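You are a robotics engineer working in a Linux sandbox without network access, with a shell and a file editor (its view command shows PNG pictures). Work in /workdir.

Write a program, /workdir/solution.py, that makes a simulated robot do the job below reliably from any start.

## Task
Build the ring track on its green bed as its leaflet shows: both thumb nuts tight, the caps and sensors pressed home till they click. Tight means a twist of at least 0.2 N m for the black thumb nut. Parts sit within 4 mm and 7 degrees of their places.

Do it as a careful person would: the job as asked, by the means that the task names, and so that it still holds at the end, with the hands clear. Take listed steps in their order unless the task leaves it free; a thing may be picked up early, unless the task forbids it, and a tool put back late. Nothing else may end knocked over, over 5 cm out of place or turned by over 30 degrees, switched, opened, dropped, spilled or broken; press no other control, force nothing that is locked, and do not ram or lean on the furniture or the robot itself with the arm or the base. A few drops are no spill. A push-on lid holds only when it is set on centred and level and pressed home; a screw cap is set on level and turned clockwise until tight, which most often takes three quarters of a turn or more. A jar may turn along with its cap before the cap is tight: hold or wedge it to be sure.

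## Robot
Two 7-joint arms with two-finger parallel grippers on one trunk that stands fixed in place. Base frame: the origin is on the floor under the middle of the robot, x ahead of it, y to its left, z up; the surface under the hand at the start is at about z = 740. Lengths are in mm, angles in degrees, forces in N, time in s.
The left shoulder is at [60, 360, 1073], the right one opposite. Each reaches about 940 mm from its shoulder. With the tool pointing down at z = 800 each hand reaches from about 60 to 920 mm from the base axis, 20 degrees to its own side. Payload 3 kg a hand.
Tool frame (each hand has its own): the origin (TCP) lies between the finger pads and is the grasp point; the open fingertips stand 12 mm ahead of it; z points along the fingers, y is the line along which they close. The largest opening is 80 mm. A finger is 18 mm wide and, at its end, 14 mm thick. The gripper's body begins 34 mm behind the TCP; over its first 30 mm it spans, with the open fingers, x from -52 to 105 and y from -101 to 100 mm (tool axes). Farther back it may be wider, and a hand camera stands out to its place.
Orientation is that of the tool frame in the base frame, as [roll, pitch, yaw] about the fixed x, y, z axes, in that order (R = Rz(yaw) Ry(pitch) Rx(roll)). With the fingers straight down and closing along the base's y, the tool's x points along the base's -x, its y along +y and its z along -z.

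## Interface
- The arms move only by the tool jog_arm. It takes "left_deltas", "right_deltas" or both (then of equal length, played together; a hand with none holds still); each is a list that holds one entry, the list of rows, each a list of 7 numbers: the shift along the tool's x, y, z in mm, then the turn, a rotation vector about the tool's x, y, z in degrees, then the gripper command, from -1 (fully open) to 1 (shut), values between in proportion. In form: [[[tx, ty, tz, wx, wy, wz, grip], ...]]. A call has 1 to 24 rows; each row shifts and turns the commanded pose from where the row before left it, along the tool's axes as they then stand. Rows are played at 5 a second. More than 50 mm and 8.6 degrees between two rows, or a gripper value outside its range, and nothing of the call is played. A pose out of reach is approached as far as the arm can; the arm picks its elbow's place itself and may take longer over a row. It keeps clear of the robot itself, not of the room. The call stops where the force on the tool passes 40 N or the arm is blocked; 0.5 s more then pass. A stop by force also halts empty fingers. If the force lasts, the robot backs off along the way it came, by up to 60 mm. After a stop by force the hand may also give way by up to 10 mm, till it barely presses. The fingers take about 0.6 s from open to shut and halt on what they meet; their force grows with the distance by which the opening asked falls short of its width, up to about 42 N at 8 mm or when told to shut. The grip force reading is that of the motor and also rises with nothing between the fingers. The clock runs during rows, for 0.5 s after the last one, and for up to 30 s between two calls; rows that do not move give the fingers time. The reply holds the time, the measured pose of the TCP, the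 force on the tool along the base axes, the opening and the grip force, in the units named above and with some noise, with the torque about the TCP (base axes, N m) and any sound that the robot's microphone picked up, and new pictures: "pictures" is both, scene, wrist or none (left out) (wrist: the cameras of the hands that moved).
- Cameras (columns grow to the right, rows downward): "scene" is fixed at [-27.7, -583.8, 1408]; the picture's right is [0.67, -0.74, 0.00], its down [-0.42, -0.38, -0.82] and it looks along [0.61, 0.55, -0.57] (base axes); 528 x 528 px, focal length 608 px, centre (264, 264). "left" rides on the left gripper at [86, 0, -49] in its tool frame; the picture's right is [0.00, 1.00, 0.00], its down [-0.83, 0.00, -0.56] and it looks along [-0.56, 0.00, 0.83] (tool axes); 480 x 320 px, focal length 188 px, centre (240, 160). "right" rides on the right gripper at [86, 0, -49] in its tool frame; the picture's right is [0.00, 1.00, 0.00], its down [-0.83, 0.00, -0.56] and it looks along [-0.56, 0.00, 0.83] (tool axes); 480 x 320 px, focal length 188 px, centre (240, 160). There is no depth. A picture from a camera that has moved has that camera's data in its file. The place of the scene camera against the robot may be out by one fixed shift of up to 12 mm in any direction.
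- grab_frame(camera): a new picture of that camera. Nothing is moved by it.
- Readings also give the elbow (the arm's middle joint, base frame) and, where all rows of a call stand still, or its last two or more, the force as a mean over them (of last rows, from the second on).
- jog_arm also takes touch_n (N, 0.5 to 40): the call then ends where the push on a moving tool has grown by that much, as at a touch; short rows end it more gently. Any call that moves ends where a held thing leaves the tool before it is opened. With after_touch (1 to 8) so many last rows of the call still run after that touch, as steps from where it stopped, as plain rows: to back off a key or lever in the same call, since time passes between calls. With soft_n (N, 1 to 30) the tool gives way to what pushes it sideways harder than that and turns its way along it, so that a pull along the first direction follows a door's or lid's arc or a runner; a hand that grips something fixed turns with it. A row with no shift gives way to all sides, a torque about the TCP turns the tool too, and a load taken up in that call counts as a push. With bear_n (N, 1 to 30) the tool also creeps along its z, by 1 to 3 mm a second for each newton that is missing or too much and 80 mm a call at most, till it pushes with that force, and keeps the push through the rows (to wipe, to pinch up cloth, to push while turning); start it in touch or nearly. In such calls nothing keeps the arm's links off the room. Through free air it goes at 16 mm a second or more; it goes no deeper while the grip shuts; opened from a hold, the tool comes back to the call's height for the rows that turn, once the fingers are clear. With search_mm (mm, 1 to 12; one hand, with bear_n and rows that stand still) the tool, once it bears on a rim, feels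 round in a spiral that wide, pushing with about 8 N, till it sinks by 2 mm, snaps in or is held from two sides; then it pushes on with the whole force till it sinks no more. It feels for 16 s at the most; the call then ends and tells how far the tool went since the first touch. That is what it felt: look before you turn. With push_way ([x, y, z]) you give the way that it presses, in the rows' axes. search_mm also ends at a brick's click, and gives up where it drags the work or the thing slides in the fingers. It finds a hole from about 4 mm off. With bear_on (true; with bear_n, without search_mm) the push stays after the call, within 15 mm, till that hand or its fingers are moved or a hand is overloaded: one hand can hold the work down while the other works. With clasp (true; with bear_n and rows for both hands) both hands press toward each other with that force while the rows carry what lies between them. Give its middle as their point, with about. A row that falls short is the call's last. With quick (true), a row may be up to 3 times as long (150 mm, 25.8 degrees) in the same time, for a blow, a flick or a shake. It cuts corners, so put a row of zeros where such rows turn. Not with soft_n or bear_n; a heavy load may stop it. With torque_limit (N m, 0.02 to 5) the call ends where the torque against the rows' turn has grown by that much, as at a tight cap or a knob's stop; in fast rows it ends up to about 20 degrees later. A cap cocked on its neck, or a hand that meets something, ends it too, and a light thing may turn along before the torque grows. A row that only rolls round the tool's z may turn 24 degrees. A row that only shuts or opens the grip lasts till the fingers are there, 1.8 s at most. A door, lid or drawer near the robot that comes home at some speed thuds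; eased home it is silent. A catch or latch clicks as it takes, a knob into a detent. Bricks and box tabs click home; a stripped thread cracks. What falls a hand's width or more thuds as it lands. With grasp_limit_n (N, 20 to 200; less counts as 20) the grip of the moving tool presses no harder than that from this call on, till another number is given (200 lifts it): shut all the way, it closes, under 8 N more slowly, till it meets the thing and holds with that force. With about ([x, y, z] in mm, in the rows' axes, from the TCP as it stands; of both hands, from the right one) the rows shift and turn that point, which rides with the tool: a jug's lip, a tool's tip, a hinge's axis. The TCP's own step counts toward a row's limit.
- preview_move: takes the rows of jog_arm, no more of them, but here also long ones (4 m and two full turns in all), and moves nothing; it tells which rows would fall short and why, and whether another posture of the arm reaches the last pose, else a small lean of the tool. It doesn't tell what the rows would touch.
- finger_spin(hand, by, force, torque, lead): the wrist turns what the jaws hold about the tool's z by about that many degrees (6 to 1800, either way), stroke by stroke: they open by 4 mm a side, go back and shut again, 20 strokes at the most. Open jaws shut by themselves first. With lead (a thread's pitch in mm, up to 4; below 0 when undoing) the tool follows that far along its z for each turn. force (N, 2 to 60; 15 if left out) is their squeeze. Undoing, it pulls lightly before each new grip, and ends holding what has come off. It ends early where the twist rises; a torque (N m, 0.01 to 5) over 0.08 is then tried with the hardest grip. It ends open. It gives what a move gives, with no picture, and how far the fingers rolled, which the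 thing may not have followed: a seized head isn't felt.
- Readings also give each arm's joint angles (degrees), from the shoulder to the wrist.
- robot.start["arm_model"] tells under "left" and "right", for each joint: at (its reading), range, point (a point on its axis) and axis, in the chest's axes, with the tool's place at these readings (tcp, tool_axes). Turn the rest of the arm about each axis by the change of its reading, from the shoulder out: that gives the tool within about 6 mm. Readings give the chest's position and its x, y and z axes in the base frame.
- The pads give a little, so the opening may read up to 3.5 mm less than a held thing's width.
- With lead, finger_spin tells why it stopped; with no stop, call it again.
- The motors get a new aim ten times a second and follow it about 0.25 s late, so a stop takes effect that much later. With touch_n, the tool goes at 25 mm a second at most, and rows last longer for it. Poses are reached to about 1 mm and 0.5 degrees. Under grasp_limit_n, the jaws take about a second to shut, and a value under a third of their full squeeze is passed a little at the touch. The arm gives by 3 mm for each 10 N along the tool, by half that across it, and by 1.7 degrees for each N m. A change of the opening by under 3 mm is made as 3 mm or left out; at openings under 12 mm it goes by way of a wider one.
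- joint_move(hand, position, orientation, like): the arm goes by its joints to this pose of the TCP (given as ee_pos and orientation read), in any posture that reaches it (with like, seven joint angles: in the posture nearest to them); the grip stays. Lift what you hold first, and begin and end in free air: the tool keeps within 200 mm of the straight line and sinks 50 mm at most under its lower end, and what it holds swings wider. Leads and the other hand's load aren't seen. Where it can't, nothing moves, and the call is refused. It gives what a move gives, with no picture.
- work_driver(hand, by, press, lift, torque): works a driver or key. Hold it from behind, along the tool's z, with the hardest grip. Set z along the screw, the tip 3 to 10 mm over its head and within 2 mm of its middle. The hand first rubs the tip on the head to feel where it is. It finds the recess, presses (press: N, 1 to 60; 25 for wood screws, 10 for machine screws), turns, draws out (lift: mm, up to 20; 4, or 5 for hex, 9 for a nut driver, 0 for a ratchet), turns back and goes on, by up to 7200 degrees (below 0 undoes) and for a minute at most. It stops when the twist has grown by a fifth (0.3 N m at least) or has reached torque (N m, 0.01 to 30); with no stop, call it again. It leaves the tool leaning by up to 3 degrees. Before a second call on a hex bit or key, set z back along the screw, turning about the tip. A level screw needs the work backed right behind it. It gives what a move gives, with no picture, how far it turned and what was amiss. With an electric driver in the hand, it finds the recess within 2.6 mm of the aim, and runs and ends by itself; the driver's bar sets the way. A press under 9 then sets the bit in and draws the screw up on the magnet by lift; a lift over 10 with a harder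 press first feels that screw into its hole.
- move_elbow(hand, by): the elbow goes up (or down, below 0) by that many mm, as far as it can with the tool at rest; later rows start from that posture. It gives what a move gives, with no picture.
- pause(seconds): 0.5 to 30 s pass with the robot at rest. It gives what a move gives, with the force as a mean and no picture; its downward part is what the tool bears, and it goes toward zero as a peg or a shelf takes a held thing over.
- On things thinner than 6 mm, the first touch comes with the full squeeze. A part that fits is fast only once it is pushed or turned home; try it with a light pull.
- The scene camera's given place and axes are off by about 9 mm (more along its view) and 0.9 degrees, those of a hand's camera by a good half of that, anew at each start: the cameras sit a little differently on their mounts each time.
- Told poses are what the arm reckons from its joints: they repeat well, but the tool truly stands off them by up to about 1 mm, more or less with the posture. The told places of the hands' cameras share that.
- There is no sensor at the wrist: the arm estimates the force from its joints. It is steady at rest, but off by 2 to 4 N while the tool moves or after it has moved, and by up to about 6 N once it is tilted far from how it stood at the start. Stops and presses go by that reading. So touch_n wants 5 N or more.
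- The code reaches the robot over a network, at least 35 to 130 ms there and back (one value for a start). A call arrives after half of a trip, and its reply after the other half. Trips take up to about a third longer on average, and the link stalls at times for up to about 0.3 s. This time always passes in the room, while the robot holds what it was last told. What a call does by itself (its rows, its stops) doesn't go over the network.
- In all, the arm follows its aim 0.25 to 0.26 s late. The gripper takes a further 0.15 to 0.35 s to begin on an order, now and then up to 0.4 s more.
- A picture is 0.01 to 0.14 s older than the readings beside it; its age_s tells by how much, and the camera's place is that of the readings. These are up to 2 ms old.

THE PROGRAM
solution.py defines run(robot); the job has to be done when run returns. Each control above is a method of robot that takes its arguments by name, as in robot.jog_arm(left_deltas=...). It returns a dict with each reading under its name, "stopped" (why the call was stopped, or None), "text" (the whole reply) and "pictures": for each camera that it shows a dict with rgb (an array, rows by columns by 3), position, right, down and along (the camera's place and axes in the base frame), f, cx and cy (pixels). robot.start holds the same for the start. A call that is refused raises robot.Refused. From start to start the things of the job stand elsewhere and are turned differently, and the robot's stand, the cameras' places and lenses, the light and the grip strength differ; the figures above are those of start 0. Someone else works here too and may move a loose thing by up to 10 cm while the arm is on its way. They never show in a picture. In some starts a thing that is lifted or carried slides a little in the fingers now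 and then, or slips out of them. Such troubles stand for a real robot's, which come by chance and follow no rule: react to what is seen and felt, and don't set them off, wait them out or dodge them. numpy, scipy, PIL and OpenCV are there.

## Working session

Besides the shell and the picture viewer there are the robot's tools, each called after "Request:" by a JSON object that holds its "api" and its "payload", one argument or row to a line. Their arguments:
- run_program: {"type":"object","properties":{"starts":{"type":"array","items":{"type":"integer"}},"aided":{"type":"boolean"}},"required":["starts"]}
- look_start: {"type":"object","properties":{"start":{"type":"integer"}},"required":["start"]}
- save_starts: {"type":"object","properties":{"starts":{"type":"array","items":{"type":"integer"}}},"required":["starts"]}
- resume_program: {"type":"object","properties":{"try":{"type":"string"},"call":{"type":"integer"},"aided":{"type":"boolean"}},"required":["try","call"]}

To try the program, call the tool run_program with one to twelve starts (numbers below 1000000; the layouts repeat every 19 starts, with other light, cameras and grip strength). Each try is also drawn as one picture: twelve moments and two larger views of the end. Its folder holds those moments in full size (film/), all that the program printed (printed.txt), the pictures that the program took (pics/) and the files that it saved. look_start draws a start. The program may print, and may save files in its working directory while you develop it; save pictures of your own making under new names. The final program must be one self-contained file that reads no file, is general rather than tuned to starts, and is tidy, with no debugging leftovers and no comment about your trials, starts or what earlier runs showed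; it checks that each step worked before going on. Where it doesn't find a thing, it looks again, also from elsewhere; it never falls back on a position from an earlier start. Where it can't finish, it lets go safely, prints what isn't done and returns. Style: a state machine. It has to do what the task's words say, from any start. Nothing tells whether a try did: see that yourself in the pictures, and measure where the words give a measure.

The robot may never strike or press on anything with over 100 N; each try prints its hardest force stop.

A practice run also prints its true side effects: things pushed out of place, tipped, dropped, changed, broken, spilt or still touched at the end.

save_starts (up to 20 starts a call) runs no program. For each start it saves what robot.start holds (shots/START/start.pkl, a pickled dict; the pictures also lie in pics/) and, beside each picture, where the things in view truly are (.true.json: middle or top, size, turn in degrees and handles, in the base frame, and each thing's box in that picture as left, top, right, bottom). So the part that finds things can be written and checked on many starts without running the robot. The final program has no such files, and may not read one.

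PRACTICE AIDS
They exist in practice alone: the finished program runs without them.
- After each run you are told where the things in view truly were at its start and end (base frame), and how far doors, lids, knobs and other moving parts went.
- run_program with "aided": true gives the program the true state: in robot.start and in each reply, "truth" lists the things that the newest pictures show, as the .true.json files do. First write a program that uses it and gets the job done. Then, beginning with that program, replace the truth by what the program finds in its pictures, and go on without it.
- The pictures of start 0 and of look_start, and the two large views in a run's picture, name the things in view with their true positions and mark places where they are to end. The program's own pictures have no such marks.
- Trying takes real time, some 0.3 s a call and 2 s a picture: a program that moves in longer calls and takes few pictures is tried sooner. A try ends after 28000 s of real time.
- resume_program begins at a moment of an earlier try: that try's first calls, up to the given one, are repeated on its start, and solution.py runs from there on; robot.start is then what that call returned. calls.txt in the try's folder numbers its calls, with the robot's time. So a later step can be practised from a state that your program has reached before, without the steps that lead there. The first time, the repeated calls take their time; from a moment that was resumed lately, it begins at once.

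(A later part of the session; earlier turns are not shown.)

```bash
cd /workdir && cat src/i_planner.py src/e_arm.py
```

```text
# ----------------------------------------------------------------------------------------------
# Deciding what to move next
# ----------------------------------------------------------------------------------------------

# A part that is let go tipped by this much sinks onto its face; a plate is never left on its edge.
TIPS = [UPRIGHT, turn(y=15), turn(y=-15), turn(x=15), turn(x=-15)]
EASY = 8


class Planner:
    def __init__(self, world, arms, steps):
        self.world, self.arms, self.steps = world, arms, steps
        self.vetted = set()

    def obstacles_at(self, step, *without):
        """What will be in the way by the time of a step."""
        earlier = [other for other in self.steps[:self.steps.index(step)] if not other.done]
        used = [thing for other in earlier if other.kind is not step.kind
                for thing in self.world.stock(other.kind)]
        built = [Thing(other.kind, self.world.bed @ other.place) for other in earlier]
        return self.world.obstacles(*without, *used, more=built)

    def steps_for(self, thing):
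        return [step for step in self.steps if step.kind is thing.kind and not step.done]

    def parts_for(self, step):
        """The parts that may serve for a step: one that has come to lie on the work goes first."""
        stock = self.world.stock(step.kind)
        work = [thing for thing in self.world.fast if thing.kind.pinches or thing.kind.name == "bed"]
        return [thing for thing in stock if propped(thing, work, 2)] or stock

    def place(self, step):
        """A plan to bring a part straight to the step's place, or None."""
        pickers = (Picker(thing, self.arms, self.world.obstacles(thing)) for thing in self.parts_for(step))
        return cheapest_plan(picker.plan(step.goals, exact=True) for picker in pickers)

    def goals_on(self, thing, spot, way_up, outlook=True):
        """The ways to lay a thing down there. With outlook, each costs what its next move will."""
        kind, poses, costs = thing.kind, [], []
        tips = [tip for tip in TIPS if not kind.plate or abs((tip @ way_up)[2, 0]) > 0.2]
        for rest in self.world.rests(thing, spot, way_up):
            cost = self.cost_from(thing, rest, way_up) if outlook else 0
            for tip, twin in itertools.product(tips, kind.twins):
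                poses.append(kind.lying(rest, tip @ way_up) @ twin)
                costs.append(cost + 10 * (tip is not UPRIGHT))
        return Goals(poses, UP, 48, np.array(costs))

    def cost_from(self, thing, rest, way_up):
        kind, step = thing.kind, self.steps_for(thing)[0]
        laid = Thing(kind, self.world.bed @ kind.lying(rest, way_up))
        if laid.face_down:
            return 0 if thing.face_down else math.inf
        picker = Picker(laid, self.arms, self.obstacles_at(step, thing))
        plan = picker.plan(step.goals, exact=True)
        nearer = list(itertools.takewhile(lambda other: other is not way_up, kind.ways_up))
        if all(kind.tilt_between(other, thing.pose) > 10 for other in nearer):
            for other in nearer:
                plan = plan or picker.plan(self.goals_on(thing, rest, other, outlook=False))
        return plan.cost / 2 if plan else math.inf

    def shift(self, thing):
        """A plan to lay a thing on a free spot, as near to its usual way up as can be, or None."""
        for rough in (False, True):
            picker = Picker(thing, self.arms, self.world.obstacles(thing), rough)
            if not picker.first():
                continue
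            for way_up, spot in itertools.product(thing.kind.ways_up, self.world.free_spots(thing)):
                plan = (picker.plan(self.goals_on(thing, spot, way_up, outlook=False))
                        and picker.plan(self.goals_on(thing, spot, way_up)))
                if plan:
                    return plan
        return None

    def lay_down(self, plan):
        """The plan for a part in the hand, changed so that it goes to a free spot; or None."""
        thing, obstacles = plan.thing, self.world.obstacles(plan.thing)
        plans = (replace(plan, cost=0).aimed(self.goals_on(thing, spot, way_up, outlook=False), obstacles)
                 for way_up, spot in itertools.product(thing.kind.ways_up, self.world.free_spots(thing)))
        return next(filter(None, plans), None)

    def hand_over(self, plan):
        """Where the hands meet to pass a face-down part between them, and the other hand's plan."""
        taker = next(arm for arm in self.arms if arm is not plan.arm)
        x, _, z = carry(self.world.bed, (0, -110, 250))
        meeting = min((shift(x, 0, z) @ turn(x=-90 * taker.outward) @ spin for spin in spins(180)),
                      key=lambda pose: (pose @ plan.grip)[0, 0])
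        held_at = plan.grip[0, 3]
        beside = -math.copysign(max(45 - abs(held_at), 0), held_at)
        grip = min((shift(beside, 0, 11) @ DOWN @ spin for spin in spins(180)),
                   key=lambda grip: (meeting @ grip)[0, 0])
        return meeting, replace(plan, arm=taker, grip=grip)

    def free(self, thing, waiting=()):
        """A plan to shift a thing, or a neighbour that keeps the hand from it, or to drag it; or None."""
        plan = self.shift(thing)
        if plan or len(waiting) > 1:
            return plan
        bare = self.world.obstacles(*(set(self.world.loose) - set(waiting)))
        wish = Picker(thing, self.arms, bare).first() or Picker(thing, self.arms, bare, rough=True).first()
        return (wish and self.clear(wish.pick, wish.opening, (*waiting, thing))
                or self.drag(thing, EASY) or self.drag(thing, MOST_COST))

    def drag(self, thing, ease):
        """A plan to draw a thing along the table till it is that easy to take, or None."""
        kind, bed, obstacles = thing.kind, self.world.bed, self.world.obstacles(thing)
        perched = thing.corners[:, 2].min() > self.world.table + 5
        if perched or Picker(thing, self.arms, obstacles).first(ease):
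            return None
        room = min(obstacles.clearance(kind.shape.bodies, thing.pose), 4) - 1
        first = heading((thing.pose if kind.long else bed)[:3, 0])
        for distance, yaw in itertools.product((40, 70, 100, 150), range(0, 360, 180 if kind.long else 45)):
            ahead = turn(z=first + yaw)[:3, 0]
            way = [shift(*by * ahead) for by in range(0, distance + 1, 10)]
            drawn = Thing(kind, way[-1] @ thing.pose)
            clear = all(obstacles.clearance(kind.shape.bodies, by @ thing.pose) > room for by in way)
            if clear and self.world.on_bench(drawn) and Picker(drawn, self.arms, obstacles).first(ease):
                plan = self.touch(thing, self.arms, way)
                if plan:
                    return plan
        return None

    def touch(self, thing, arms, way):
        """A plan to rest the fingertips on a thing and go through these shifts with it, or None."""
        obstacles, goal = self.world.obstacles(thing), inv(self.world.bed) @ way[-1] @ thing.pose
        plans = (replace(plan, arm=arm, goal=goal)
                 for plan in touches_of(thing, unit(way[-1][:3, 3])) for arm in arms)
        best = cheapest([(plan.cost + plan.arm.strain(plan.pick) + plan.arm.strain(plan.place()), plan)
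                         for plan in plans],
                        lambda plan: max(obstacles.crowding(by @ plan.pick, plan.opening)
                                         for by in way[::3] + way[-1:]), MOST_COST)

    def clear(self, tool, opening, waiting):
        """A plan to take a loose thing out of the way of a hand with that pose, or None."""
        near = [(Obstacles([thing], -math.inf).crowding(tool, opening), thing)
                for thing in self.world.loose if thing not in waiting]
        near.sort(key=by_first, reverse=True)
        self.world.kept = self.world.kept[-3:] + [Thing(fixture("hand", Shape(hand_solids(opening))), tool)]
        return next(filter(None, (self.free(thing, waiting) for cost, thing in near if cost > 1)), None)

    def will_be_walled_in(self, thing):
        if np.greater(np.abs(carry(inv(self.world.bed), thing.middle)[:2]), (230, 180)).any():
            return False
        now = Picker(thing, self.arms, self.world.obstacles(*self.world.loose))
        later = Picker(thing, self.arms, self.obstacles_at(self.steps_for(thing)[-1], *self.world.loose))
        return not later.first(EASY) and (now.first(EASY) or not later.first(EASY + 6))

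    def make_room(self, step):
        """A plan to move a part that would be hard to take by the time it is needed, or None."""
        for thing in self.world.loose:
            if thing.kind is not step.kind and thing not in self.vetted:
                plan = self.will_be_walled_in(thing) and self.free(thing)
                if plan:
                    return plan
                self.vetted.add(thing)
        return None

    def prepare(self, step):
        """A plan that brings the step nearer when its part can't go straight to its place."""
        stock, bare = self.parts_for(step), self.world.obstacles(*self.world.loose)
        for thing in stock:
            wish = Picker(thing, self.arms, bare).plan(step.goals, exact=True)
            plan = wish and (self.clear(wish.place(), wish.opening, [thing])
                             or self.clear(wish.pick, wish.opening, [thing])) or self.free(thing)
            if plan:
                return plan
        handy = Thing(step.kind, self.world.bed @ step.kind.lying(shift(y=-130), step.kind.ways_up[0]))
        wish = Picker(handy, self.arms, bare).plan(step.goals, exact=True)
        return wish and self.clear(wish.place(), wish.opening, stock)


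# ----------------------------------------------------------------------------------------------
# The arms
# ----------------------------------------------------------------------------------------------

DOWN = turn(y=180)
OPEN = 80.0
SHORT = "a pose is out of reach"
ELBOW_UP = [0, -50, 0, 160, 0, 70, 0]
STEP = 12


class Blocked(Exception):
    """A move through what was thought to be free air was stopped."""


class OutOfReach(Blocked):
    """The arm can't get to a pose."""


def lean_of(pose):
    """The rotation vector by which a tool leans away from pointing straight down."""
    return unit(np.cross(-UP, pose[:3, 2])) * angle_between(-UP, pose[:3, 2])


class Arm:
    """One arm. aim is its commanded pose, and bed the bed's pose as this arm reckons it.

    felt_home tells that its part has clicked in or drawn tight; clicks counts the clicks heard
    while it moved, less the pops."""

    def __init__(self, robot, side):
        self.robot, self.side, self.reply = robot, side, robot.start
        model, picture = robot.start["arm_model"][side], robot.start["pictures"][side]
        self.shoulder = np.add(robot.start["chest position"], model["point"][0])
        self.outward = np.sign(self.shoulder[1])
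        self.upper_arm, self.forearm = norm(np.diff(np.array(model["point"])[[0, 3, 4]], axis=0), axis=1)
        self.mid_roll = self.outward * np.mean(model["range"][6])
        self.free_roll = np.ptp(model["range"][6]) / 2
        camera = shift(*picture["position"])
        camera[:3, :3] = Rotation.from_matrix(
            np.transpose([picture["right"], picture["down"], picture["along"]])).as_matrix()
        self.camera = Camera(inv(self.pose) @ camera)
        self.aim, self.opening = self.pose, OPEN
        self.bed = None
        self.parked = self.felt_home = False
        self.clicks = 0
        self.out_of_reach = []

    def note(self, reply):
        self.reply = reply
        for sound in re.findall("snap|click|pop", " ".join(re.findall("heard:.*", reply["text"]))):
            self.felt_home = sound != "pop"
            self.clicks += 1 if self.felt_home else -1

    def reading(self, name):
        return self.reply[f"{self.side}_{name}"]

    @property
    def pose(self):
        pose = shift(*self.reading("ee_pos"))
        pose[:3, :3] = Rotation.from_euler("xyz", self.reading("orientation"), True).as_matrix()
        return pose

    @property
    def width(self):
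        return self.reading("grip_width")

    @property
    def holding(self):
        return self.opening == 0 and self.width > 1.5

    @property
    def twisted(self):
        return abs(self.reading("joint angles")[2]) > 33

    def wrist(self, pose):
        """Where the wrist is from the shoulder."""
        return carry(pose, (0, 0, -207)) - self.shoulder

    def roll(self, pose):
        """About how far the last joint stands from the middle of its range."""
        yaw = heading(-(turn(*-lean_of(pose)) @ pose)[:3, 0])
        return wrap(yaw - heading(self.wrist(pose)) - self.mid_roll)

    def strain(self, pose):
        """How awkward a pose is for this arm with its elbow up; infinite where it is out of reach."""
        wrist, roll = self.wrist(pose), abs(self.roll(pose))
        outward = unit(wrist * (1, 1, 0))
        joint = wrist - 88 * carry(turn(*lean_of(pose)), outward)
        stretch = norm(joint)
        if (not 225 < stretch < 700 or roll > self.free_roll - 10
                or self.shoulder[2] + joint[2] < TABLE_Z + 115
                or any(np.less(gap(pose, other), (40, 25)).all() for other in self.out_of_reach)):
            return math.inf
        at_wrist = math.acos((self.forearm ** 2 + stretch ** 2 - self.upper_arm ** 2)
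                             / (2 * self.forearm * stretch))
        ahead = math.atan2(pose[:3, 2] @ outward, -pose[2, 2])
        aside = abs(math.degrees(math.asin(pose[1, 2] * outward[0] - pose[0, 2] * outward[1])))
        bend = 78 + math.degrees(math.asin(joint[2] / stretch) - at_wrist - ahead)
        if bend < 0 and math.hypot(bend, aside) > 28:
            return math.inf
        return ((roll / 130) ** 4 + (max(stretch - 620, 280 - stretch, 0) / 40) ** 2
                + max(15 - bend, 0) * (aside + 10) / 300)

    def between(self, a, b, step, step_angle):
        """Poses from a to b that roll the way the last joint allows; level steps are thrice as long."""
        start, end = ([*pose[:3, 3], *lean_of(pose),
                       self.roll(pose) + self.mid_roll + heading(self.wrist(pose))]
                      for pose in (a, b))
        change = np.subtract(end, start)
        length, angle = norm(change[:3] / (3, 3, 1)), norm(change[3:6]) + abs(change[6])
        count = max(length / step, angle / step_angle, 1)
        return [nudge(values[:6]) @ turn(z=values[6]) @ DOWN
                for values in np.linspace(start, end, math.ceil(count) + 1)[1:]]

    def path(self, corners, step=STEP, step_angle=8.4):
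        """Poses through the corners, with a halt at each for the arm to catch up."""
        return [pose for a, b in zip(corners, corners[1:]) if not np.allclose(a, b, 0, 1e-4)
                for pose in self.between(a, b, step, step_angle) + [b] * 3][:-2]

    def rows(self, poses):
        steps = [inv(a) @ b for a, b in zip([self.aim] + poses, poses)]
        return [np.round([*step[:3, 3], *turn_of(step), 1 - 2 * self.opening / OPEN], 4).tolist()
                for step in steps]

    def jog(self, poses, pictures="none", **options):
        """Play one row for each pose. Returns why that was stopped, or None."""
        options[f"{self.side}_deltas"] = [self.rows(poses)]
        self.note(self.robot.jog_arm(pictures=pictures, **options))
        miss = inv(poses[-1]) @ self.pose
        short = re.search(r"out of reach.*row (\d+)", self.reply["text"])
        if self.reply["stopped"] or "bear_n" in options:
            self.aim = self.pose
        elif np.less(gap(poses[-1], self.pose), (6, 3)).all():
            self.aim = poses[-1] @ nudge(0.2 * np.r_[miss[:3, 3], turn_of(miss)])
        elif short:
            self.aim = poses[int(short[1]) - 1]
            return SHORT
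        else:
            self.aim = self.pose
        return self.reply["stopped"]

    def feel(self, corners, step=STEP, **options):
        """Go through the corners till something stops the hand, and tell what."""
        poses, self.parked = self.path([self.aim] + corners, step), False
        for first in range(0, len(poses), 24):
            stop = self.jog(poses[first:first + 24], **options)
            if stop == SHORT:
                self.out_of_reach.append(corners[-1])
                self.jog(self.path([self.aim, self.pose])[:24])
                raise OutOfReach(f"the {self.side} arm fell short")
            if stop:
                return stop
        return None

    def move(self, *corners):
        stop = self.feel(list(corners))
        if stop:
            raise Blocked(f"the {self.side} arm was stopped: {stop}")
        if gap(self.pose, corners[-1])[0] > 2.5 and norm(self.reading("ft_force")) > 10:
            raise Blocked(f"the {self.side} arm bears on something")

    def reaches(self, corners):
        poses = self.path([self.aim] + corners, 2000, 90)
        rows = [row for row in self.rows(poses) if any(row[:6])]
        text = self.robot.preview_move(**{f"{self.side}_deltas": [rows[:24]]})["text"]
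        return "fall short" not in text

    def unwind(self):
        """Go back to the posture with the elbow up, from which the arm drifts as it works."""
        with contextlib.suppress(self.robot.Refused):
            self.note(self.robot.joint_move(hand=self.side, position=self.reading("ee_pos"),
                                            orientation=self.reading("orientation"), like=ELBOW_UP))
            self.aim = self.pose

    def open(self, width):
        self.opening = min(width, OPEN)
        self.jog([self.aim] * 2)

    def look(self):
        self.jog([self.aim], pictures="wrist")
        return View(self.reply["pictures"][self.side], self.camera, self.pose, self.width)

    def bear(self, force, way, rows=6, along=(0, 0, 0), **options):
        """Creep that way (base axes) till the hand pushes with the force, and go along so far."""
        poses = [shift(*by) @ self.aim for by in np.linspace((0, 0, 0), along, rows)]
        return self.jog(poses, bear_n=force, **options, push_way=(self.aim[:3, :3].T @ way).tolist())

    def spin(self, **options):
        """Spin what is between the fingers, and tell why that ended early, if it did."""
        self.note(self.robot.finger_spin(hand=self.side, **options))
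        stop = self.reply["stopped"] or ""
        self.aim, self.opening = self.pose, 0 if "still held" in stop else self.width
        return stop
```

```bash
cd /workdir && cat src/f_plan.py src/g_steps.py src/h_world.py
```

```text
# ----------------------------------------------------------------------------------------------
# Grips and ways that keep clear of everything
# ----------------------------------------------------------------------------------------------

HAND_BODY = [Solid(block(66, 210, -105, 0).low, block(42, 204, -36, -35).high, None),
             block(66, 200, -152, -105), rod(94, -300, -110), box(-53, 0, -16, 16, -78, -43),
             block(28, 32, -13, 13).moved(shift(88, 0, -62) @ turn(y=-34)),
             block(60, 32, -6, 6).moved(shift(55, 0, -80) @ turn(y=-25))]
TIP_GAP = 1.5
MOST_COST = 45.0


@functools.lru_cache
def hand_solids(opening):
    return finger_solids(opening) + HAND_BODY


class Obstacles:
    def __init__(self, things, table):
        self.bodies, self.table = bodies_of(things), table
        corners = [carry(pose, solid.corners) for solid, pose in self.bodies]
        self.low = np.array([points.min(0) for points in corners])
        self.high = np.array([points.max(0) for points in corners])

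    def near(self, points, distance):
        near = (self.low < points.max(0) + distance) & (self.high > points.min(0) - distance)
        return itertools.compress(self.bodies, near.all(1))

    def clearance(self, solids, pose, enough=10.0):
        """How far the solids with that pose are from the nearest thing, up to enough."""
        least, back = enough, inv(pose)
        for solid in solids:
            corners = carry(pose, solid.corners)
            if solid in HAND_BODY:
                least = min(least, corners[:, 2].min() - self.table)
            for other, place in self.near(corners, least):
                between = back @ place
                least = min(least, solid.distance(carry(between, other.points)).min(),
                            other.distance(carry(inv(between), solid.points)).min())
                if least < 0:
                    return least
        return least

    def crowding(self, tool, opening, way=UP):
        """The cost of the hand's nearness to things as it comes down that way to the pose."""
        least = 10.0
        for height in range(0, 150, 12):
            least = self.clearance(hand_solids(opening), shift(*height * way) @ tool, least)
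            if least < 1:
                return math.inf
        return 12 / least - 1.2

    def blindness(self, tool, mount):
        """The cost of what stands between the hand's camera and the space before its fingers."""
        eye = carry(tool, mount[:3, 3])
        points = 0.35 * eye + 0.65 * carry(tool, [(0, -8, 8), (0, 8, 8), (0, 0, 22)])
        hidden = [solid.hides(carry(inv(pose), eye), carry(inv(pose), points), 0)
                  for solid, pose in self.near(np.vstack([eye, points]), 0)]
        return 1.5 * np.any(hidden, 0).sum()

    def route(self, arm, start, goal, solids):
        """Corners of a low, clear way for a hand made of these solids, or None."""
        middle = (start[:3, 3] + goal[:3, 3]) / 2
        front = carry(arm.bed, (np.clip(carry(inv(arm.bed), middle)[0], -170, 400), -130, 0))
        best = (0.0, None)
        for height in self.table + np.array([40, 55, 70, 90, 110, 130, 150, 170, 190, 215, 240]):
            first, last = (shift(z=max(height - pose[2, 3], 0)) @ pose for pose in (start, goal))
            wanted = max(min(self.clearance(solids, pose, 13) for pose in (first, last)) - 1, 4)
            ways = [[shift(*(point - pose[:3, 3])[:2], max(first[2, 3], last[2, 3]) - pose[2, 3]) @ pose]
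                    for point in (middle, front) for pose in (first, last)]
            for via in [[]] + ways:
                least = wanted
                for pose in arm.path([first, *via, last], 7, 10):
                    least = self.clearance(solids, pose, least)
                    if least <= best[0]:
                        break
                if least > best[0]:
                    best = (least, [first, *via, last, goal])
                if best[0] >= wanted:
                    return best[1]
        return best[1]


@dataclass
class Plan:
    """A way to take a thing and put it somewhere.

    twin says how the thing's frame is taken, and grip is the tool's pose in that frame; the open
    fingers come down turned from it by skew. goal is where that frame goes in the bed's, from the
    side that way points to. A plan that drags only rests the fingertips on the thing."""
    cost: float
    thing: Thing
    grip: np.ndarray
    width: float
    skew: float
    arm: Arm = None
    twin: np.ndarray = None
    opening: float = None
    goal: np.ndarray = None
    way: np.ndarray = None
    drags: bool = False

    def __post_init__(self):
        self.first_grip = self.grip

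    @property
    def edge_on(self):
        """Whether the thing is a plate held by its faces, of which the camera sees only the edge."""
        return self.width < 6

    @property
    def pick(self):
        tool = self.thing.pose @ self.twin @ self.grip
        return shift(*tool[:3, 3]) @ turn(z=self.skew) @ shift(*-tool[:3, 3]) @ tool

    def place(self, height=0.0):
        return self.arm.bed @ shift(*height * self.way) @ self.goal @ self.grip

    @property
    def loaded_hand(self):
        load = [solid.moved(inv(self.grip)) for solid in self.thing.kind.shape.bodies]
        return hand_solids(round(self.width)) + load

    def aimed(self, goals, obstacles, limit=MOST_COST):
        """This plan with the cheapest of the goals, or None."""
        tools = self.arm.bed @ np.reshape(goals.poses, (-1, 4, 4)) @ self.grip
        leans = np.degrees(np.arccos(np.clip(-tools[:, 2, 2], -1, 1)))
        costs = self.cost + goals.costs + (leans / 28) ** 2
        costs += (tools[:, 0, 0] + 1) / 2 + 5 * np.maximum(-tools[:, 2, 0], 0)
        allowed = (leans < goals.lean) & (np.abs(tools[:, 2, 1]) < 0.35) & (costs < limit)
        way = self.arm.bed[:3, :3] @ goals.way
        best = cheapest([(costs[i] + self.arm.strain(tools[i]), i) for i in np.flatnonzero(allowed)],
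                        lambda i: (obstacles.crowding(tools[i], round(self.width + 8), way)
                                   + obstacles.blindness(tools[i], self.arm.camera.mount)), limit)
        return best and replace(self, cost=best[0], goal=goals.poses[best[1]], way=goals.way)


@dataclass
class Goals:
    """Poses in the bed's frame, the side they are come to from, the hand's most lean, and costs."""
    poses: list
    way: np.ndarray
    lean: float
    costs: np.ndarray = 0.0


def cheapest(options, extra, limit):
    """Of (cost, option) pairs, the cheapest once a slow extra cost is added; None over the limit."""
    best = None
    for cost, option in sorted(options, key=by_first):
        if cost >= limit:
            break
        cost += extra(option)
        if cost < limit:
            best, limit = (cost, option), cost
    return best


def cheapest_plan(plans):
    return min(filter(None, plans), key=lambda plan: plan.cost, default=None)


def grips_of(thing, rough):
    """Plans that hold only a grip on a thing as it lies, each with the twins that it suits.

    Rough grips may also be off the middle, shallow or skew, but for those that a plate would
    slide out of."""
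    kind, groups, floor = thing.kind, {}, thing.corners[:, 2].min()
    own = Obstacles([Thing(kind, UPRIGHT)], -math.inf)
    manners = list(itertools.product((0, 15, -15, 30, -30), (0, 6, -6), (0, 3.5),
                                     (0,) if kind.long else (0, 18, -18, 38, -38)) if rough else
                   itertools.product((0, 10, -10, 20, -20, 30, -30, 38, -38, 45, -45), [0], [0], [0]))
    pinches = [*kind.pinches, *kind.handles]
    for twin, (index, (pinch, width, cost)) in itertools.product(kind.twins, enumerate(pinches)):
        frame = thing.pose @ twin @ pinch
        if abs(frame[2, 1]) > (0.14 if kind.round else 0.5):
            continue
        upward = round(math.degrees(math.atan2(frame[2, 0], frame[2, 2])) / 5) * 5
        for (lean, off, shallow, skew), flip in itertools.product(manners, (0, 180)):
            mid_across = abs(pinch[2, 3] - kind.shape.middle[2]) < 1 and width < kind.shape.radius
            if kind.plate and (shallow or skew and (lean or not mid_across)):
                continue
            key = (index, upward % 360, lean, off, shallow, skew, flip)
            if key not in groups:
                tool = frame @ turn(y=upward) @ shift(x=off) @ turn(y=lean) @ DOWN @ turn(z=flip)
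                tips = min(carry(tool, solid.corners)[:, 2].min() for solid in hand_solids(width)[:4])
                grip = inv(thing.pose @ twin) @ shift(z=max(floor + TIP_GAP - tips, 0) + shallow) @ tool
                total = cost + (abs(lean) + abs(skew)) / 10 + abs(off) / 4 + shallow / 2
                fits = own.clearance(HAND_BODY, grip) > 4.5
                groups[key] = (Plan(total if fits else math.inf, thing, grip, width, skew), [],
                               index < len(kind.pinches) and not rough)
            groups[key][1].append(twin)
    return sorted(groups.values(), key=lambda group: group[0].cost)


def touches_of(thing, ahead):
    """Plans that only rest the fingertips on top of a thing, to drag it that way."""
    kind, width = thing.kind, 6
    top = (carry(thing.pose, kind.shape.solids[0].corners) if kind.long else thing.corners)[:, 2].max()
    x, y, _ = thing.middle + 0.65 * kind.shape.radius * kind.long * ahead
    fingers = np.vstack([solid.corners for solid in finger_solids(width)])
    for yaw, lean in itertools.product(range(0, 360, 30), (0, 15, -15, 30, -30, 42, -42)):
        tool = turn(z=yaw) @ DOWN @ turn(y=lean)
        tips = carry(tool, fingers)
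        tips = tips[tips[:, 2] < tips[:, 2].min() + 0.5].mean(0)
        grip = inv(thing.pose) @ shift(*((x, y, top) - tips)) @ tool
        cost = abs(lean) / 10 + tool[0, 0] + 1
        yield Plan(cost, thing, grip, width, 0, twin=UPRIGHT, opening=width, way=UP, drags=True)


class Picker:
    """The ways to take one thing, each worked out when it is first asked for."""

    def __init__(self, thing, arms, obstacles, rough=False):
        self.obstacles, self.taken = obstacles, {}
        self.options = list(itertools.product(grips_of(thing, rough), arms))

    def crowding(self, plan):
        jams = plan.skew and self.obstacles.clearance(plan.loaded_hand, shift(z=1) @ plan.pick, 1) < 0
        return math.inf if jams else self.obstacles.crowding(plan.pick, plan.opening)

    def take(self, index):
        if index not in self.taken:
            (grip, twins, _), arm = self.options[index]
            plans, span = [], grip.width + abs(grip.skew) / 3
            for twin in twins:
                plan = replace(grip, arm=arm, twin=twin, opening=min(round(span + 14), OPEN))
                cost = grip.cost + 0.5 * arm.parked + arm.strain(plan.pick) + (plan.pick[0, 0] + 1) / 4
                cost += 15 * (plan.edge_on and plan.thing.strayed)
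                plans += [(cost, plan), (cost + 2, replace(plan, opening=min(round(span + 6.5), OPEN)))]
            best = cheapest(plans, self.crowding, MOST_COST)
            self.taken[index] = best and replace(best[1], cost=best[0])
        return self.taken[index]

    def first(self, limit=MOST_COST):
        """Some way to take the thing for less than the limit, or None."""
        plans = (self.take(i) for i, ((grip, _, _), _) in enumerate(self.options) if grip.cost < limit)
        return next((plan for plan in plans if plan and plan.cost < limit), None)

    def plan(self, goals, exact=False):
        """The cheapest plan to bring the thing to one of the goals, or None."""
        best, limit = None, MOST_COST
        for index, ((grip, _, is_exact), _) in enumerate(self.options):
            if grip.cost >= limit or not goals.poses:
                break
            steepest = -(np.array(goals.poses) @ grip.grip)[:, 2, 2].min()
            if (is_exact or not exact) and steepest > math.cos(math.radians(goals.lean)):
                plan = self.take(index) and self.take(index).aimed(goals, self.obstacles, limit)
                if plan:
                    best, limit = plan, plan.cost
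        return best


# ----------------------------------------------------------------------------------------------
# The leaflet's steps
# ----------------------------------------------------------------------------------------------

@dataclass(eq=False)
class Step:
    """A part's place on the bed, what it sits on, how far and from which way it goes on, and how
    far the hand may lean as it does."""
    name: str
    place: np.ndarray
    base: str
    travel: float
    way: np.ndarray
    lean: float
    done: bool = False

    @property
    def kind(self):
        return KINDS[self.name.split()[-1]]

    @property
    def snaps(self):
        return self.kind.name in ("cap", "sensor")

    @property
    def push(self):
        """The way to press it home: on the track's ends, slanted in so that the track doesn't tip."""
        return unit(np.array([(8 - self.place[0, 3]) / 170 * (self.base == "rail"), 0, -1]))

    @property
    def threaded(self):
        return self.kind.name == "nut"

    @property
    def goals(self):
        return Goals([self.place @ twin for twin in self.kind.twins], self.way, self.lean)


def leaflet_steps():
    return [Step("coil", shift(0, 0, 19.5), "bed", 59, UP, 35),
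            Step("left spring", shift(-59.8, 0, 23.4) @ turn(y=SLANT), "bed", 24, SLANT_UP, 70),
            Step("right spring", shift(46.2, 0, 23.4) @ turn(y=SLANT), "bed", 24, SLANT_UP, 70),
            Step("left weight", shift(-94, 0, 19.5), "bed", 27, UP, 35),
            Step("right weight", shift(94, 0, 19.5), "bed", 27, UP, 35),
            Step("left cap", shift(-94, 0, 39), "bed", 8, UP, 15),
            Step("right cap", shift(94, 0, 39), "bed", 8, UP, 15),
            Step("carrier", shift(7.5, 0, 75.4), "bed", 16, SLANT_UP, 35),
            Step("chute", shift(10, 0, 102.8), "carrier", 28, UP, 35),
            Step("rail", shift(0.5, 0, 112.6), "chute", 18, UP, 35),
            Step("left nut", shift(-28, 10, 121.6), "rail", 9, UP, 3),
            Step("right nut", shift(44, 10, 121.6), "rail", 9, UP, 3),
            Step("stop", shift(107.8, 0, 112.8), "chute", 12, UP, 35),
            Step("left sensor", shift(-77.7, -8, 113.8), "rail", 8, UP, 65),
            Step("right sensor", shift(79.3, -8, 113.8), "rail", 8, UP, 65)]


# ----------------------------------------------------------------------------------------------
# What is known of the bench
# ----------------------------------------------------------------------------------------------

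LEVELS = (0, 10, 21, 32, 46, 60, 103, 113, 122)


class World:
    """The things that stand fast, the tape on the bench, the loose parts, the clutter that belongs
    to no step, and the room that is kept for a hand."""

    def __init__(self, bed):
        self.bed, self.table = bed, bed[2, 3]
        self.fast = [Thing(KINDS["bed"], bed), Thing(KINDS["surrounds"], bed)]
        self.tape, self.loose, self.clutter, self.kept = [], [], [], []

    def things(self, *without):
        return [thing for thing in self.fast + self.loose if thing not in without]

    def named(self, name):
        return next((thing for thing in self.fast if thing.kind.name == name), None)

    def fitted(self, step):
        return min(self.fast, key=lambda thing: gap(thing.pose, self.bed @ step.place))

    def stock(self, kind):
        return [thing for thing in self.loose if thing.kind is kind]

    def obstacles(self, *without, more=()):
        return Obstacles(self.things(*without) + self.clutter + list(more), self.table)

    def finder(self, views, *without, more=()):
        return Finder(views, self.things(*without) + self.tape + list(more))

    def grid(self, height=0.0):
        return Grid(self.bed @ shift(z=height), BENCH_LOW, BENCH_HIGH, 3)

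    def on_bench(self, thing):
        return (carry(inv(self.bed), thing.corners)[:, :2] > BENCH_LOW).all()

    def spread_of(self, thing):
        """How far a loose thing's pose may be out."""
        level = min(thing.kind.tilt_between(way_up, thing.pose) for way_up in thing.kind.ways_up) < 2
        return ON_LEVEL if level and thing.corners[:, 2].min() < self.table + 2 else ASKEW

    def find_fixtures(self, views):
        """Find the tape, the leaflet and the rack; tell whether the last two are there."""
        grid = self.grid()
        stripe = np.median(grid.gather(views, [view.paint("yellow") for view in views], 0), 0) > 0.4
        if stripe.any():
            self.tape = [Thing(KINDS["tape"], self.bed @ shift(np.median(grid.x[0, stripe]), grid.y.mean()))]
        finder, rack = self.finder(views), KINDS["rack"]
        racks = [finder.settle(rack, spot, rack.ways_up) for spot in finder.spots(rack, grid)]
        leaflet = find_leaflet(views, self.bed)
        if leaflet is None or not racks or racks[0][0] < 0.3:
            return False

        def springs_in(pose):
            return sum(finder.follow(KINDS["spring"], pose @ slot, NEAR_SEAT)[0] for slot in RACK_SLOTS[:2])

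        way_round = max((racks[0][1] @ spin for spin in spins(180)), key=springs_in)
        self.fast += [Thing(KINDS["leaflet"], leaflet), Thing(rack, way_round)]
        return True

    def moved(self, views, plainly=0.85):
        """The loose things whose places these pictures show without them."""
        return [thing for thing in self.loose if self.finder(views, thing).misses(thing, plainly)]

    def find_at(self, views, kind, places, count, strayed):
        """Look for parts at these poses, or strayed ones askew there, till there are that many."""
        for place in places:
            taken = any(overlap(Thing(kind, place), thing) for thing in self.things() if thing.kind is kind)
            if len(self.stock(kind)) < count and not taken:
                finder = self.finder(views)
                sure, pose = finder.follow(kind, place, NEAR_SEAT)
                if strayed:
                    sure, pose = max((sure, pose), finder.lean(kind, pose), key=by_first)
                if sure > (0.5 if strayed else 0.33) and gap(pose, place)[0] < 10:
                    self.loose.append(Thing(kind, pose, strayed and gap(pose, place)[1] > 10))

    def find_parts(self, views, needed, strayed, enough):
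        """Look for parts till there are as many of each kind as needed says."""
        slots = [self.named("rack").pose @ slot for slot in RACK_SLOTS]
        self.find_at(views, KINDS["spring"], slots, needed["spring"], strayed)
        grids = [self.grid(height) for height in (LEVELS if strayed else LEVELS[:1])]
        for names in (("carrier", "chute", "rail", "coil", "spring"),
                      ("weight", "cap", "nut", "stop", "sensor")):
            kinds = [KINDS[name] for name in names if len(self.stock(KINDS[name])) < needed[name]]
            if any(kind.paint == "dark" for kind in kinds):
                kinds.append(KINDS["roller"])
            for thing in self.finder(views).find(kinds, grids, strayed, enough):
                if len(self.stock(thing.kind)) < needed[thing.kind.name]:
                    self.loose.append(thing)

    def find_clutter(self, views):
        """Take whatever else covers the table in these pictures for something to keep clear of."""
        grid = self.grid()
        points = grid.points(0)
        known = bodies_of(self.things() + self.tape)
        looks = sum(read((view.open & ~view.cover(known, 4)).astype(np.float32), view.project(points))
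                    * (norm(points - view.pose[:3, 3], axis=-1) < 340) for view in views)
        covered = ndimage.binary_opening((looks > 1.5) & ~grid.shows(views, "table"), np.ones((3, 3)))
        seen = points[looks > 1.5]
        self.clutter = [thing for thing in self.clutter
                        if not (norm(seen[:, :2] - thing.middle[:2], axis=1) < 30).any()]
        labels, count = ndimage.label(covered)
        for index in range(1, count + 1):
            (x, y), size, yaw = cv2.minAreaRect(points[labels == index][:, :2].astype(np.float32))
            shape = Shape([block(size[0] + 8, size[1] + 8, 0, 22)])
            self.clutter.append(Thing(fixture("clutter", shape), shift(x, y, self.table) @ turn(z=yaw)))

    def free_spots(self, thing):
        """Places before the bed, in its frame, with room to lay a thing down; the best first."""
        room = 30 if thing.kind.long else thing.kind.shape.radius
        others = [solid.moved(inv(self.bed) @ pose)
                  for solid, pose in bodies_of(self.things(thing) + self.clutter + self.kept)]
        points = Grid(np.eye(4), (-250, -180), (340, 20), 10).points(10).reshape(-1, 3)
        free = np.min([solid.distance(points) for solid in others], 0) - room
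        here = carry(inv(self.bed), thing.middle)
        worth = np.minimum(free, 70) - 0.05 * norm(points - here, axis=1) - 0.03 * np.abs(points[:, 0])
        worth -= 0.5 * np.maximum(400 - carry(self.bed, points)[:, 0], 0)
        spots = []
        for index in np.argsort(-worth):
            if free[index] > 10 and all(norm(points[index] - other) > 70 for other in spots):
                spots.append(points[index])
        return [shift(x, y) for x, y, _ in spots[:8]]

    def rests(self, thing, spot, way_up):
        """The turned spots, in the bed's frame, on which a thing fits when it lies that way up."""
        obstacles, kind = self.obstacles(thing), thing.kind
        level = sum((way_up @ twin @ inv(way_up))[2, 2] > 0.999 for twin in kind.twins)
        for yaw in range(0, 360 // level, 30):
            laid = Thing(kind, self.bed @ kind.lying(spot @ turn(z=yaw), way_up))
            if self.on_bench(laid) and obstacles.clearance(kind.shape.bodies, laid.pose) >= 10:
                yield spot @ turn(z=yaw)
```

```bash
cd /workdir && sed -n 1,300p src/z_machine.py
```

```text
# ----------------------------------------------------------------------------------------------
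# The state machine
# ----------------------------------------------------------------------------------------------

NUT_TORQUES = (0.33, 0.33, 0.33, 0.33, 0.33, 0.33, 0.28, 0.28, 0.25, 0.25)
NUT_THREAD = 7.6
NUT_PITCH = 1.25
SNAP_FORCES = (15, 23, 30)
MOST_TRIES = 14
BED_VIEWS = [(0, -20, 200, 0, 0), (0, -55, 125, 0, -18), (20, 0, 130, 50, 0), (0, 10, 140, 0, 18),
             (0, 0, 130, -80, 0)]
SURVEY_POINTS = [(-70, 80), (-220, 50), (-220, -170), (-70, -170), (80, -170), (230, -170),
                 (380, -170), (380, 60), (230, 60), (80, 80)]


class State(enum.Enum):
    """Each value names the Builder's method that does the state's work and returns the next."""
    FIND_BED = "find_bed"
    CALIBRATE = "calibrate"
    SURVEY = "survey"
    CHOOSE = "choose"
    SEARCH = "search"
    APPROACH = "approach"
    DRAG = "drag"
    GRASP = "grasp"
    LOOSEN = "loosen"
    LIFT = "lift"
    CARRY = "carry"
    TURN_OVER = "turn_over"
    SET_DOWN = "set_down"
    INSERT = "insert"
    PRESS = "press"
    PRESS_AGAIN = "press_again"
    TIGHTEN = "tighten"
    CHECK = "check"
    RECOVER = "recover"
    FINISH = "finish"
    END = None


class Stuck(Exception):
    """The job can't be brought any farther."""


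class Builder:
    def __init__(self, robot):
        self.troubles = (Blocked, robot.Refused, ValueError, cv2.error)
        self.arms = [Arm(robot, "left"), Arm(robot, "right")]
        self.steps = leaflet_steps()
        self.world = self.planner = self.plan = None
        self.final_move = False
        self.lost_at = []
        self.tries = collections.Counter()

    def run(self):
        state = State.FIND_BED
        while state is not State.END:
            try:
                state = getattr(self, state.value)()
            except self.troubles as trouble:
                print(f"{state.value}: {trouble}")
                state = State.RECOVER
            except Stuck as trouble:
                print(f"Giving up: {trouble}")
                state = State.FINISH

    # --- helpers ---

    @property
    def step(self):
        return next((step for step in self.steps if not step.done), None)

    @property
    def needed(self):
        return collections.Counter(step.kind.name for step in self.steps if not step.done)

    @property
    def missing(self):
        return [name for name, count in self.needed.items() if len(self.world.stock(KINDS[name])) < count]

    @property
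    def popped(self):
        """Whether a part of an earlier step has come unlatched."""
        return sum(arm.clicks for arm in self.arms) < sum(step.done and step.snaps for step in self.steps)

    def attempt(self, what, most=MOST_TRIES):
        """Count a try at something within the present step; returns how many went before."""
        self.tries[self.step, what] += 1
        if self.tries[self.step, what] > most:
            raise Stuck(f"too many tries to {what}")
        return self.tries[self.step, what] - 1

    def use(self, arm):
        """Park the other arm, and bring this one into a good posture."""
        for other in self.arms:
            if other is not arm and not other.parked:
                self.straighten(other)
                self.park(other)
        self.arm = arm
        self.straighten(arm)
        return arm

    def park(self, arm):
        self.travel(arm, shift(300, 430 * arm.outward, 1030) @ DOWN)
        arm.parked = True

    def straighten(self, arm):
        if arm.twisted:
            with contextlib.suppress(OutOfReach):
                self.travel(arm, shift(300, 230 * arm.outward, 1060) @ DOWN)
            if arm.pose[0, 3] < 380 and arm.pose[2, 3] > 1000:
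                arm.unwind()

    def travel(self, arm, goal, opening=None):
        """Go round everything to the goal; an empty hand opens that far once it has risen."""
        if not self.world:
            arm.move(goal)
            return
        load, opening = [self.plan.thing] if arm.holding else [], opening or arm.opening
        solids = self.plan.loaded_hand if load else hand_solids(round(max(arm.width, opening)))
        corners = self.world.obstacles(*load).route(arm, arm.aim, goal, solids)
        if not corners:
            arm.out_of_reach.append(goal)
            raise OutOfReach(f"the {arm.side} arm has no clear way")
        if opening > arm.opening:
            arm.move(corners.pop(0))
        arm.opening = opening
        arm.move(*corners)

    def look_at(self, points, yaw=0):
        """Pictures from above these points of the table (in the bed's frame)."""
        views, obstacles = [], self.world.obstacles()
        for x, y in points:
            options = []
            for inward, back, arm in itertools.product((0, 60, 120, 180), (0, 60, 120), self.arms):
                spot = carry(self.world.bed, (x - inward * np.sign(x), y - back, 180))
                tool = shift(*spot) @ turn(z=yaw) @ shift(x=30) @ DOWN
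                options.append(((inward + back) / 20 + arm.parked + arm.strain(tool), (arm, tool)))
            best = cheapest(options, lambda option: 20 * obstacles.crowding(option[1], OPEN), 40)
            if best:
                arm, tool = best[1]
                self.use(arm)
                with contextlib.suppress(OutOfReach):
                    self.travel(arm, tool, OPEN)
                views.append(arm.look())
        return views

    def lose(self, *things):
        """These things aren't where they were thought to be."""
        self.lost_at += [carry(inv(self.world.bed), thing.middle)[:2] for thing in things]
        self.world.loose = [thing for thing in self.world.loose if thing not in things]
        return State.SEARCH

    def off_place(self, pose):
        """Where the planned thing, with that pose, is from the present step's place."""
        return (carry(pose, self.plan.thing.kind.shape.middle)
                - carry(self.arm.bed @ self.step.place, self.step.kind.shape.middle))

    def let_go(self):
        """Open a little and draw back the way the hand came."""
        arm = self.arm
        if arm.opening == 0:
            arm.open(arm.width + 9)
        arm.move(shift(*40 * arm.bed[:3, :3] @ self.plan.way) @ arm.aim)

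    def measure_grip(self, doubt=0.04):
        """Look at how the part sits in the fingers now. Returns the picture and how sure that is."""
        plan, view = self.plan, self.arm.look()
        if not self.arm.holding:
            raise Blocked(f"the {plan.thing.kind.name} slipped out")
        finder, doubt = self.world.finder([view], plan.thing), doubt + 0.08 * plan.edge_on
        sure, held = finder.in_hand(plan.thing.kind, inv(plan.grip), inv(plan.first_grip), doubt)
        plan.grip = inv(held)
        return view, sure

    # --- getting to know the bench ---

    def find_bed(self):
        shift_x = (0, 120, -60)[self.attempt("find the bed", 3)]
        views = []
        for arm in self.arms:
            arm.move(shift(300 + shift_x, 200 * arm.outward, 1080) @ DOWN)
            views.append(arm.look())
            learn_table_tone(views[-1:], shift(z=TABLE_Z), (450, -250), (750, 250))
        bed = find_bed(views)
        for arm in self.arms:
            arm.bed = bed
        return State.FIND_BED if bed is None else State.CALIBRATE

    def calibrate(self):
        for arm in reversed(self.arms):
            side, views = self.use(arm).outward, []
            inward = unit((arm.shoulder - arm.bed[:3, 3]) * (1, 1, 0))
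            for x, y, z, yaw, lean in BED_VIEWS:
                tool = shift(*carry(arm.bed, (x * side, y, z))) @ turn(z=yaw * side) @ DOWN @ turn(y=lean)
                back = min(range(0, 241, 20), key=lambda by: by / 50 + arm.strain(shift(*by * inward) @ tool))
                with contextlib.suppress(OutOfReach):
                    arm.move(shift(*back * inward) @ tool)
                views.append(arm.look())
            arm.move(views[0].tool)
            learn_table_tone(views, arm.bed, (-200, -150), (200, 130))
            bed = find_bed(views)
            mount, bed, share = calibrate(views, arm.bed if bed is None else bed)
            if share < 0.45:
                return State.FIND_BED
            arm.camera.mount, arm.bed = mount, bed
        if gap(*(arm.bed for arm in self.arms))[0] > 4:
            return State.FIND_BED
        self.world = World(self.arm.bed)
        self.planner = Planner(self.world, self.arms, self.steps)
        return State.SURVEY

    def survey(self):
        views = self.look_at(SURVEY_POINTS, (0, 20, -20, 0)[self.attempt("survey the bench", 4)])
        if not self.world.find_fixtures(views):
            return State.SURVEY
        self.world.find_parts(views, self.needed, strayed=False, enough=0.45)
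        self.world.find_clutter(views)
        return State.SEARCH if self.missing else State.CHOOSE

    def search(self):
        """Look round where things were lost, or else over the whole bench, each time turned anew."""
        world, step, nearby, rounds = self.world, self.step, bool(self.lost_at), 0
        if nearby:
            self.attempt("find a part again", 30)
            x, y = self.lost_at[-1]
            views = self.look_at([(x - 60, y - 50), (x + 60, y - 50), (x, y + 40)])
            self.lost_at.pop()
        else:
            rounds = self.attempt("find the missing parts", 5)
            views = self.look_at(SURVEY_POINTS, (25, -25, 50, -50, 0)[rounds])
        self.lose(*world.moved(views, 0.85 if nearby else 0.3))
        world.find_at(views, step.kind, [world.bed @ step.place], self.needed[step.kind.name], strayed=True)
        world.find_parts(views, self.needed, strayed=True, enough=0.5 - 0.03 * rounds)
        world.find_clutter(views)
        if not self.missing:
            self.lost_at = []
        return State.SEARCH if self.missing and (nearby or self.lost_at) else State.CHOOSE

    # --- deciding what to move ---

    def choose(self):
        step = self.step
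        if self.popped:
            return State.PRESS_AGAIN
        if step is None:
            return State.FINISH
        if not self.world.stock(step.kind):
            return State.SEARCH
        early = self.attempt(f"plan for the {step.name}", 60) < 20
        room = early and self.planner.make_room(step)
        direct = not room and self.planner.place(step)
        self.plan, self.final_move = room or direct or self.planner.prepare(step), bool(direct)
        if not self.plan:
            if self.attempt(f"find a way to take the {step.name}", 3) != 1:
                return self.lose(*self.world.stock(step.kind))
            self.world.clutter = []
            for arm in self.arms:
                arm.out_of_reach = []
            return State.CHOOSE
        self.use(self.plan.arm)
        return State.APPROACH if self.within_reach(self.plan) else State.CHOOSE

    def hover_height(self):
        return self.step.travel + 20 if self.final_move else 30

    def within_reach(self, plan):
        """Ask the arm whether it can go all the way; what it can't is barred from later plans."""
        arm, above = plan.arm, shift(z=75) @ plan.pick
        there = self.world.obstacles().route(arm, arm.aim, above, hand_solids(plan.opening))
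        if not there or not arm.reaches(there + [plan.pick]):
            arm.out_of_reach.append(plan.pick)
            return False
        onward = self.world.obstacles(plan.thing).route(
            arm, shift(z=35) @ plan.pick, plan.place(self.hover_height()), plan.loaded_hand)
        if not onward or not arm.reaches(there + [plan.pick] + onward + [plan.place()]):
            arm.out_of_reach.append(plan.place())
            return False
        return True

    # --- moving a part ---

    def approach(self):
        """Come down over the part, and see that it and its neighbours are still there.

        Where these close looks have twice been gainsaid by wider ones, the fingers decide."""
        arm, plan, thing, views = self.arm, self.plan, self.plan.thing, []
        wary = self.attempt("come down on a part", 15) % 3 < 2
        self.travel(arm, shift(z=75) @ plan.pick, plan.opening)
        for height in (75, 30):
            arm.move(shift(z=height) @ plan.pick)
            views.append(arm.look())
            finder, before, expected = self.world.finder(views, thing), thing.pose, plan.pick
            spread = EDGE_ON if plan.edge_on else self.world.spread_of(thing)
            sure, pose = finder.follow(thing.kind, thing.pose, spread)
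            if len(views) > 1:
                for other in finder.rivals(thing, pose, spread):
                    sure, pose = other if other[0] > sure + 0.03 else (sure, pose)
                thing.strayed = False
```

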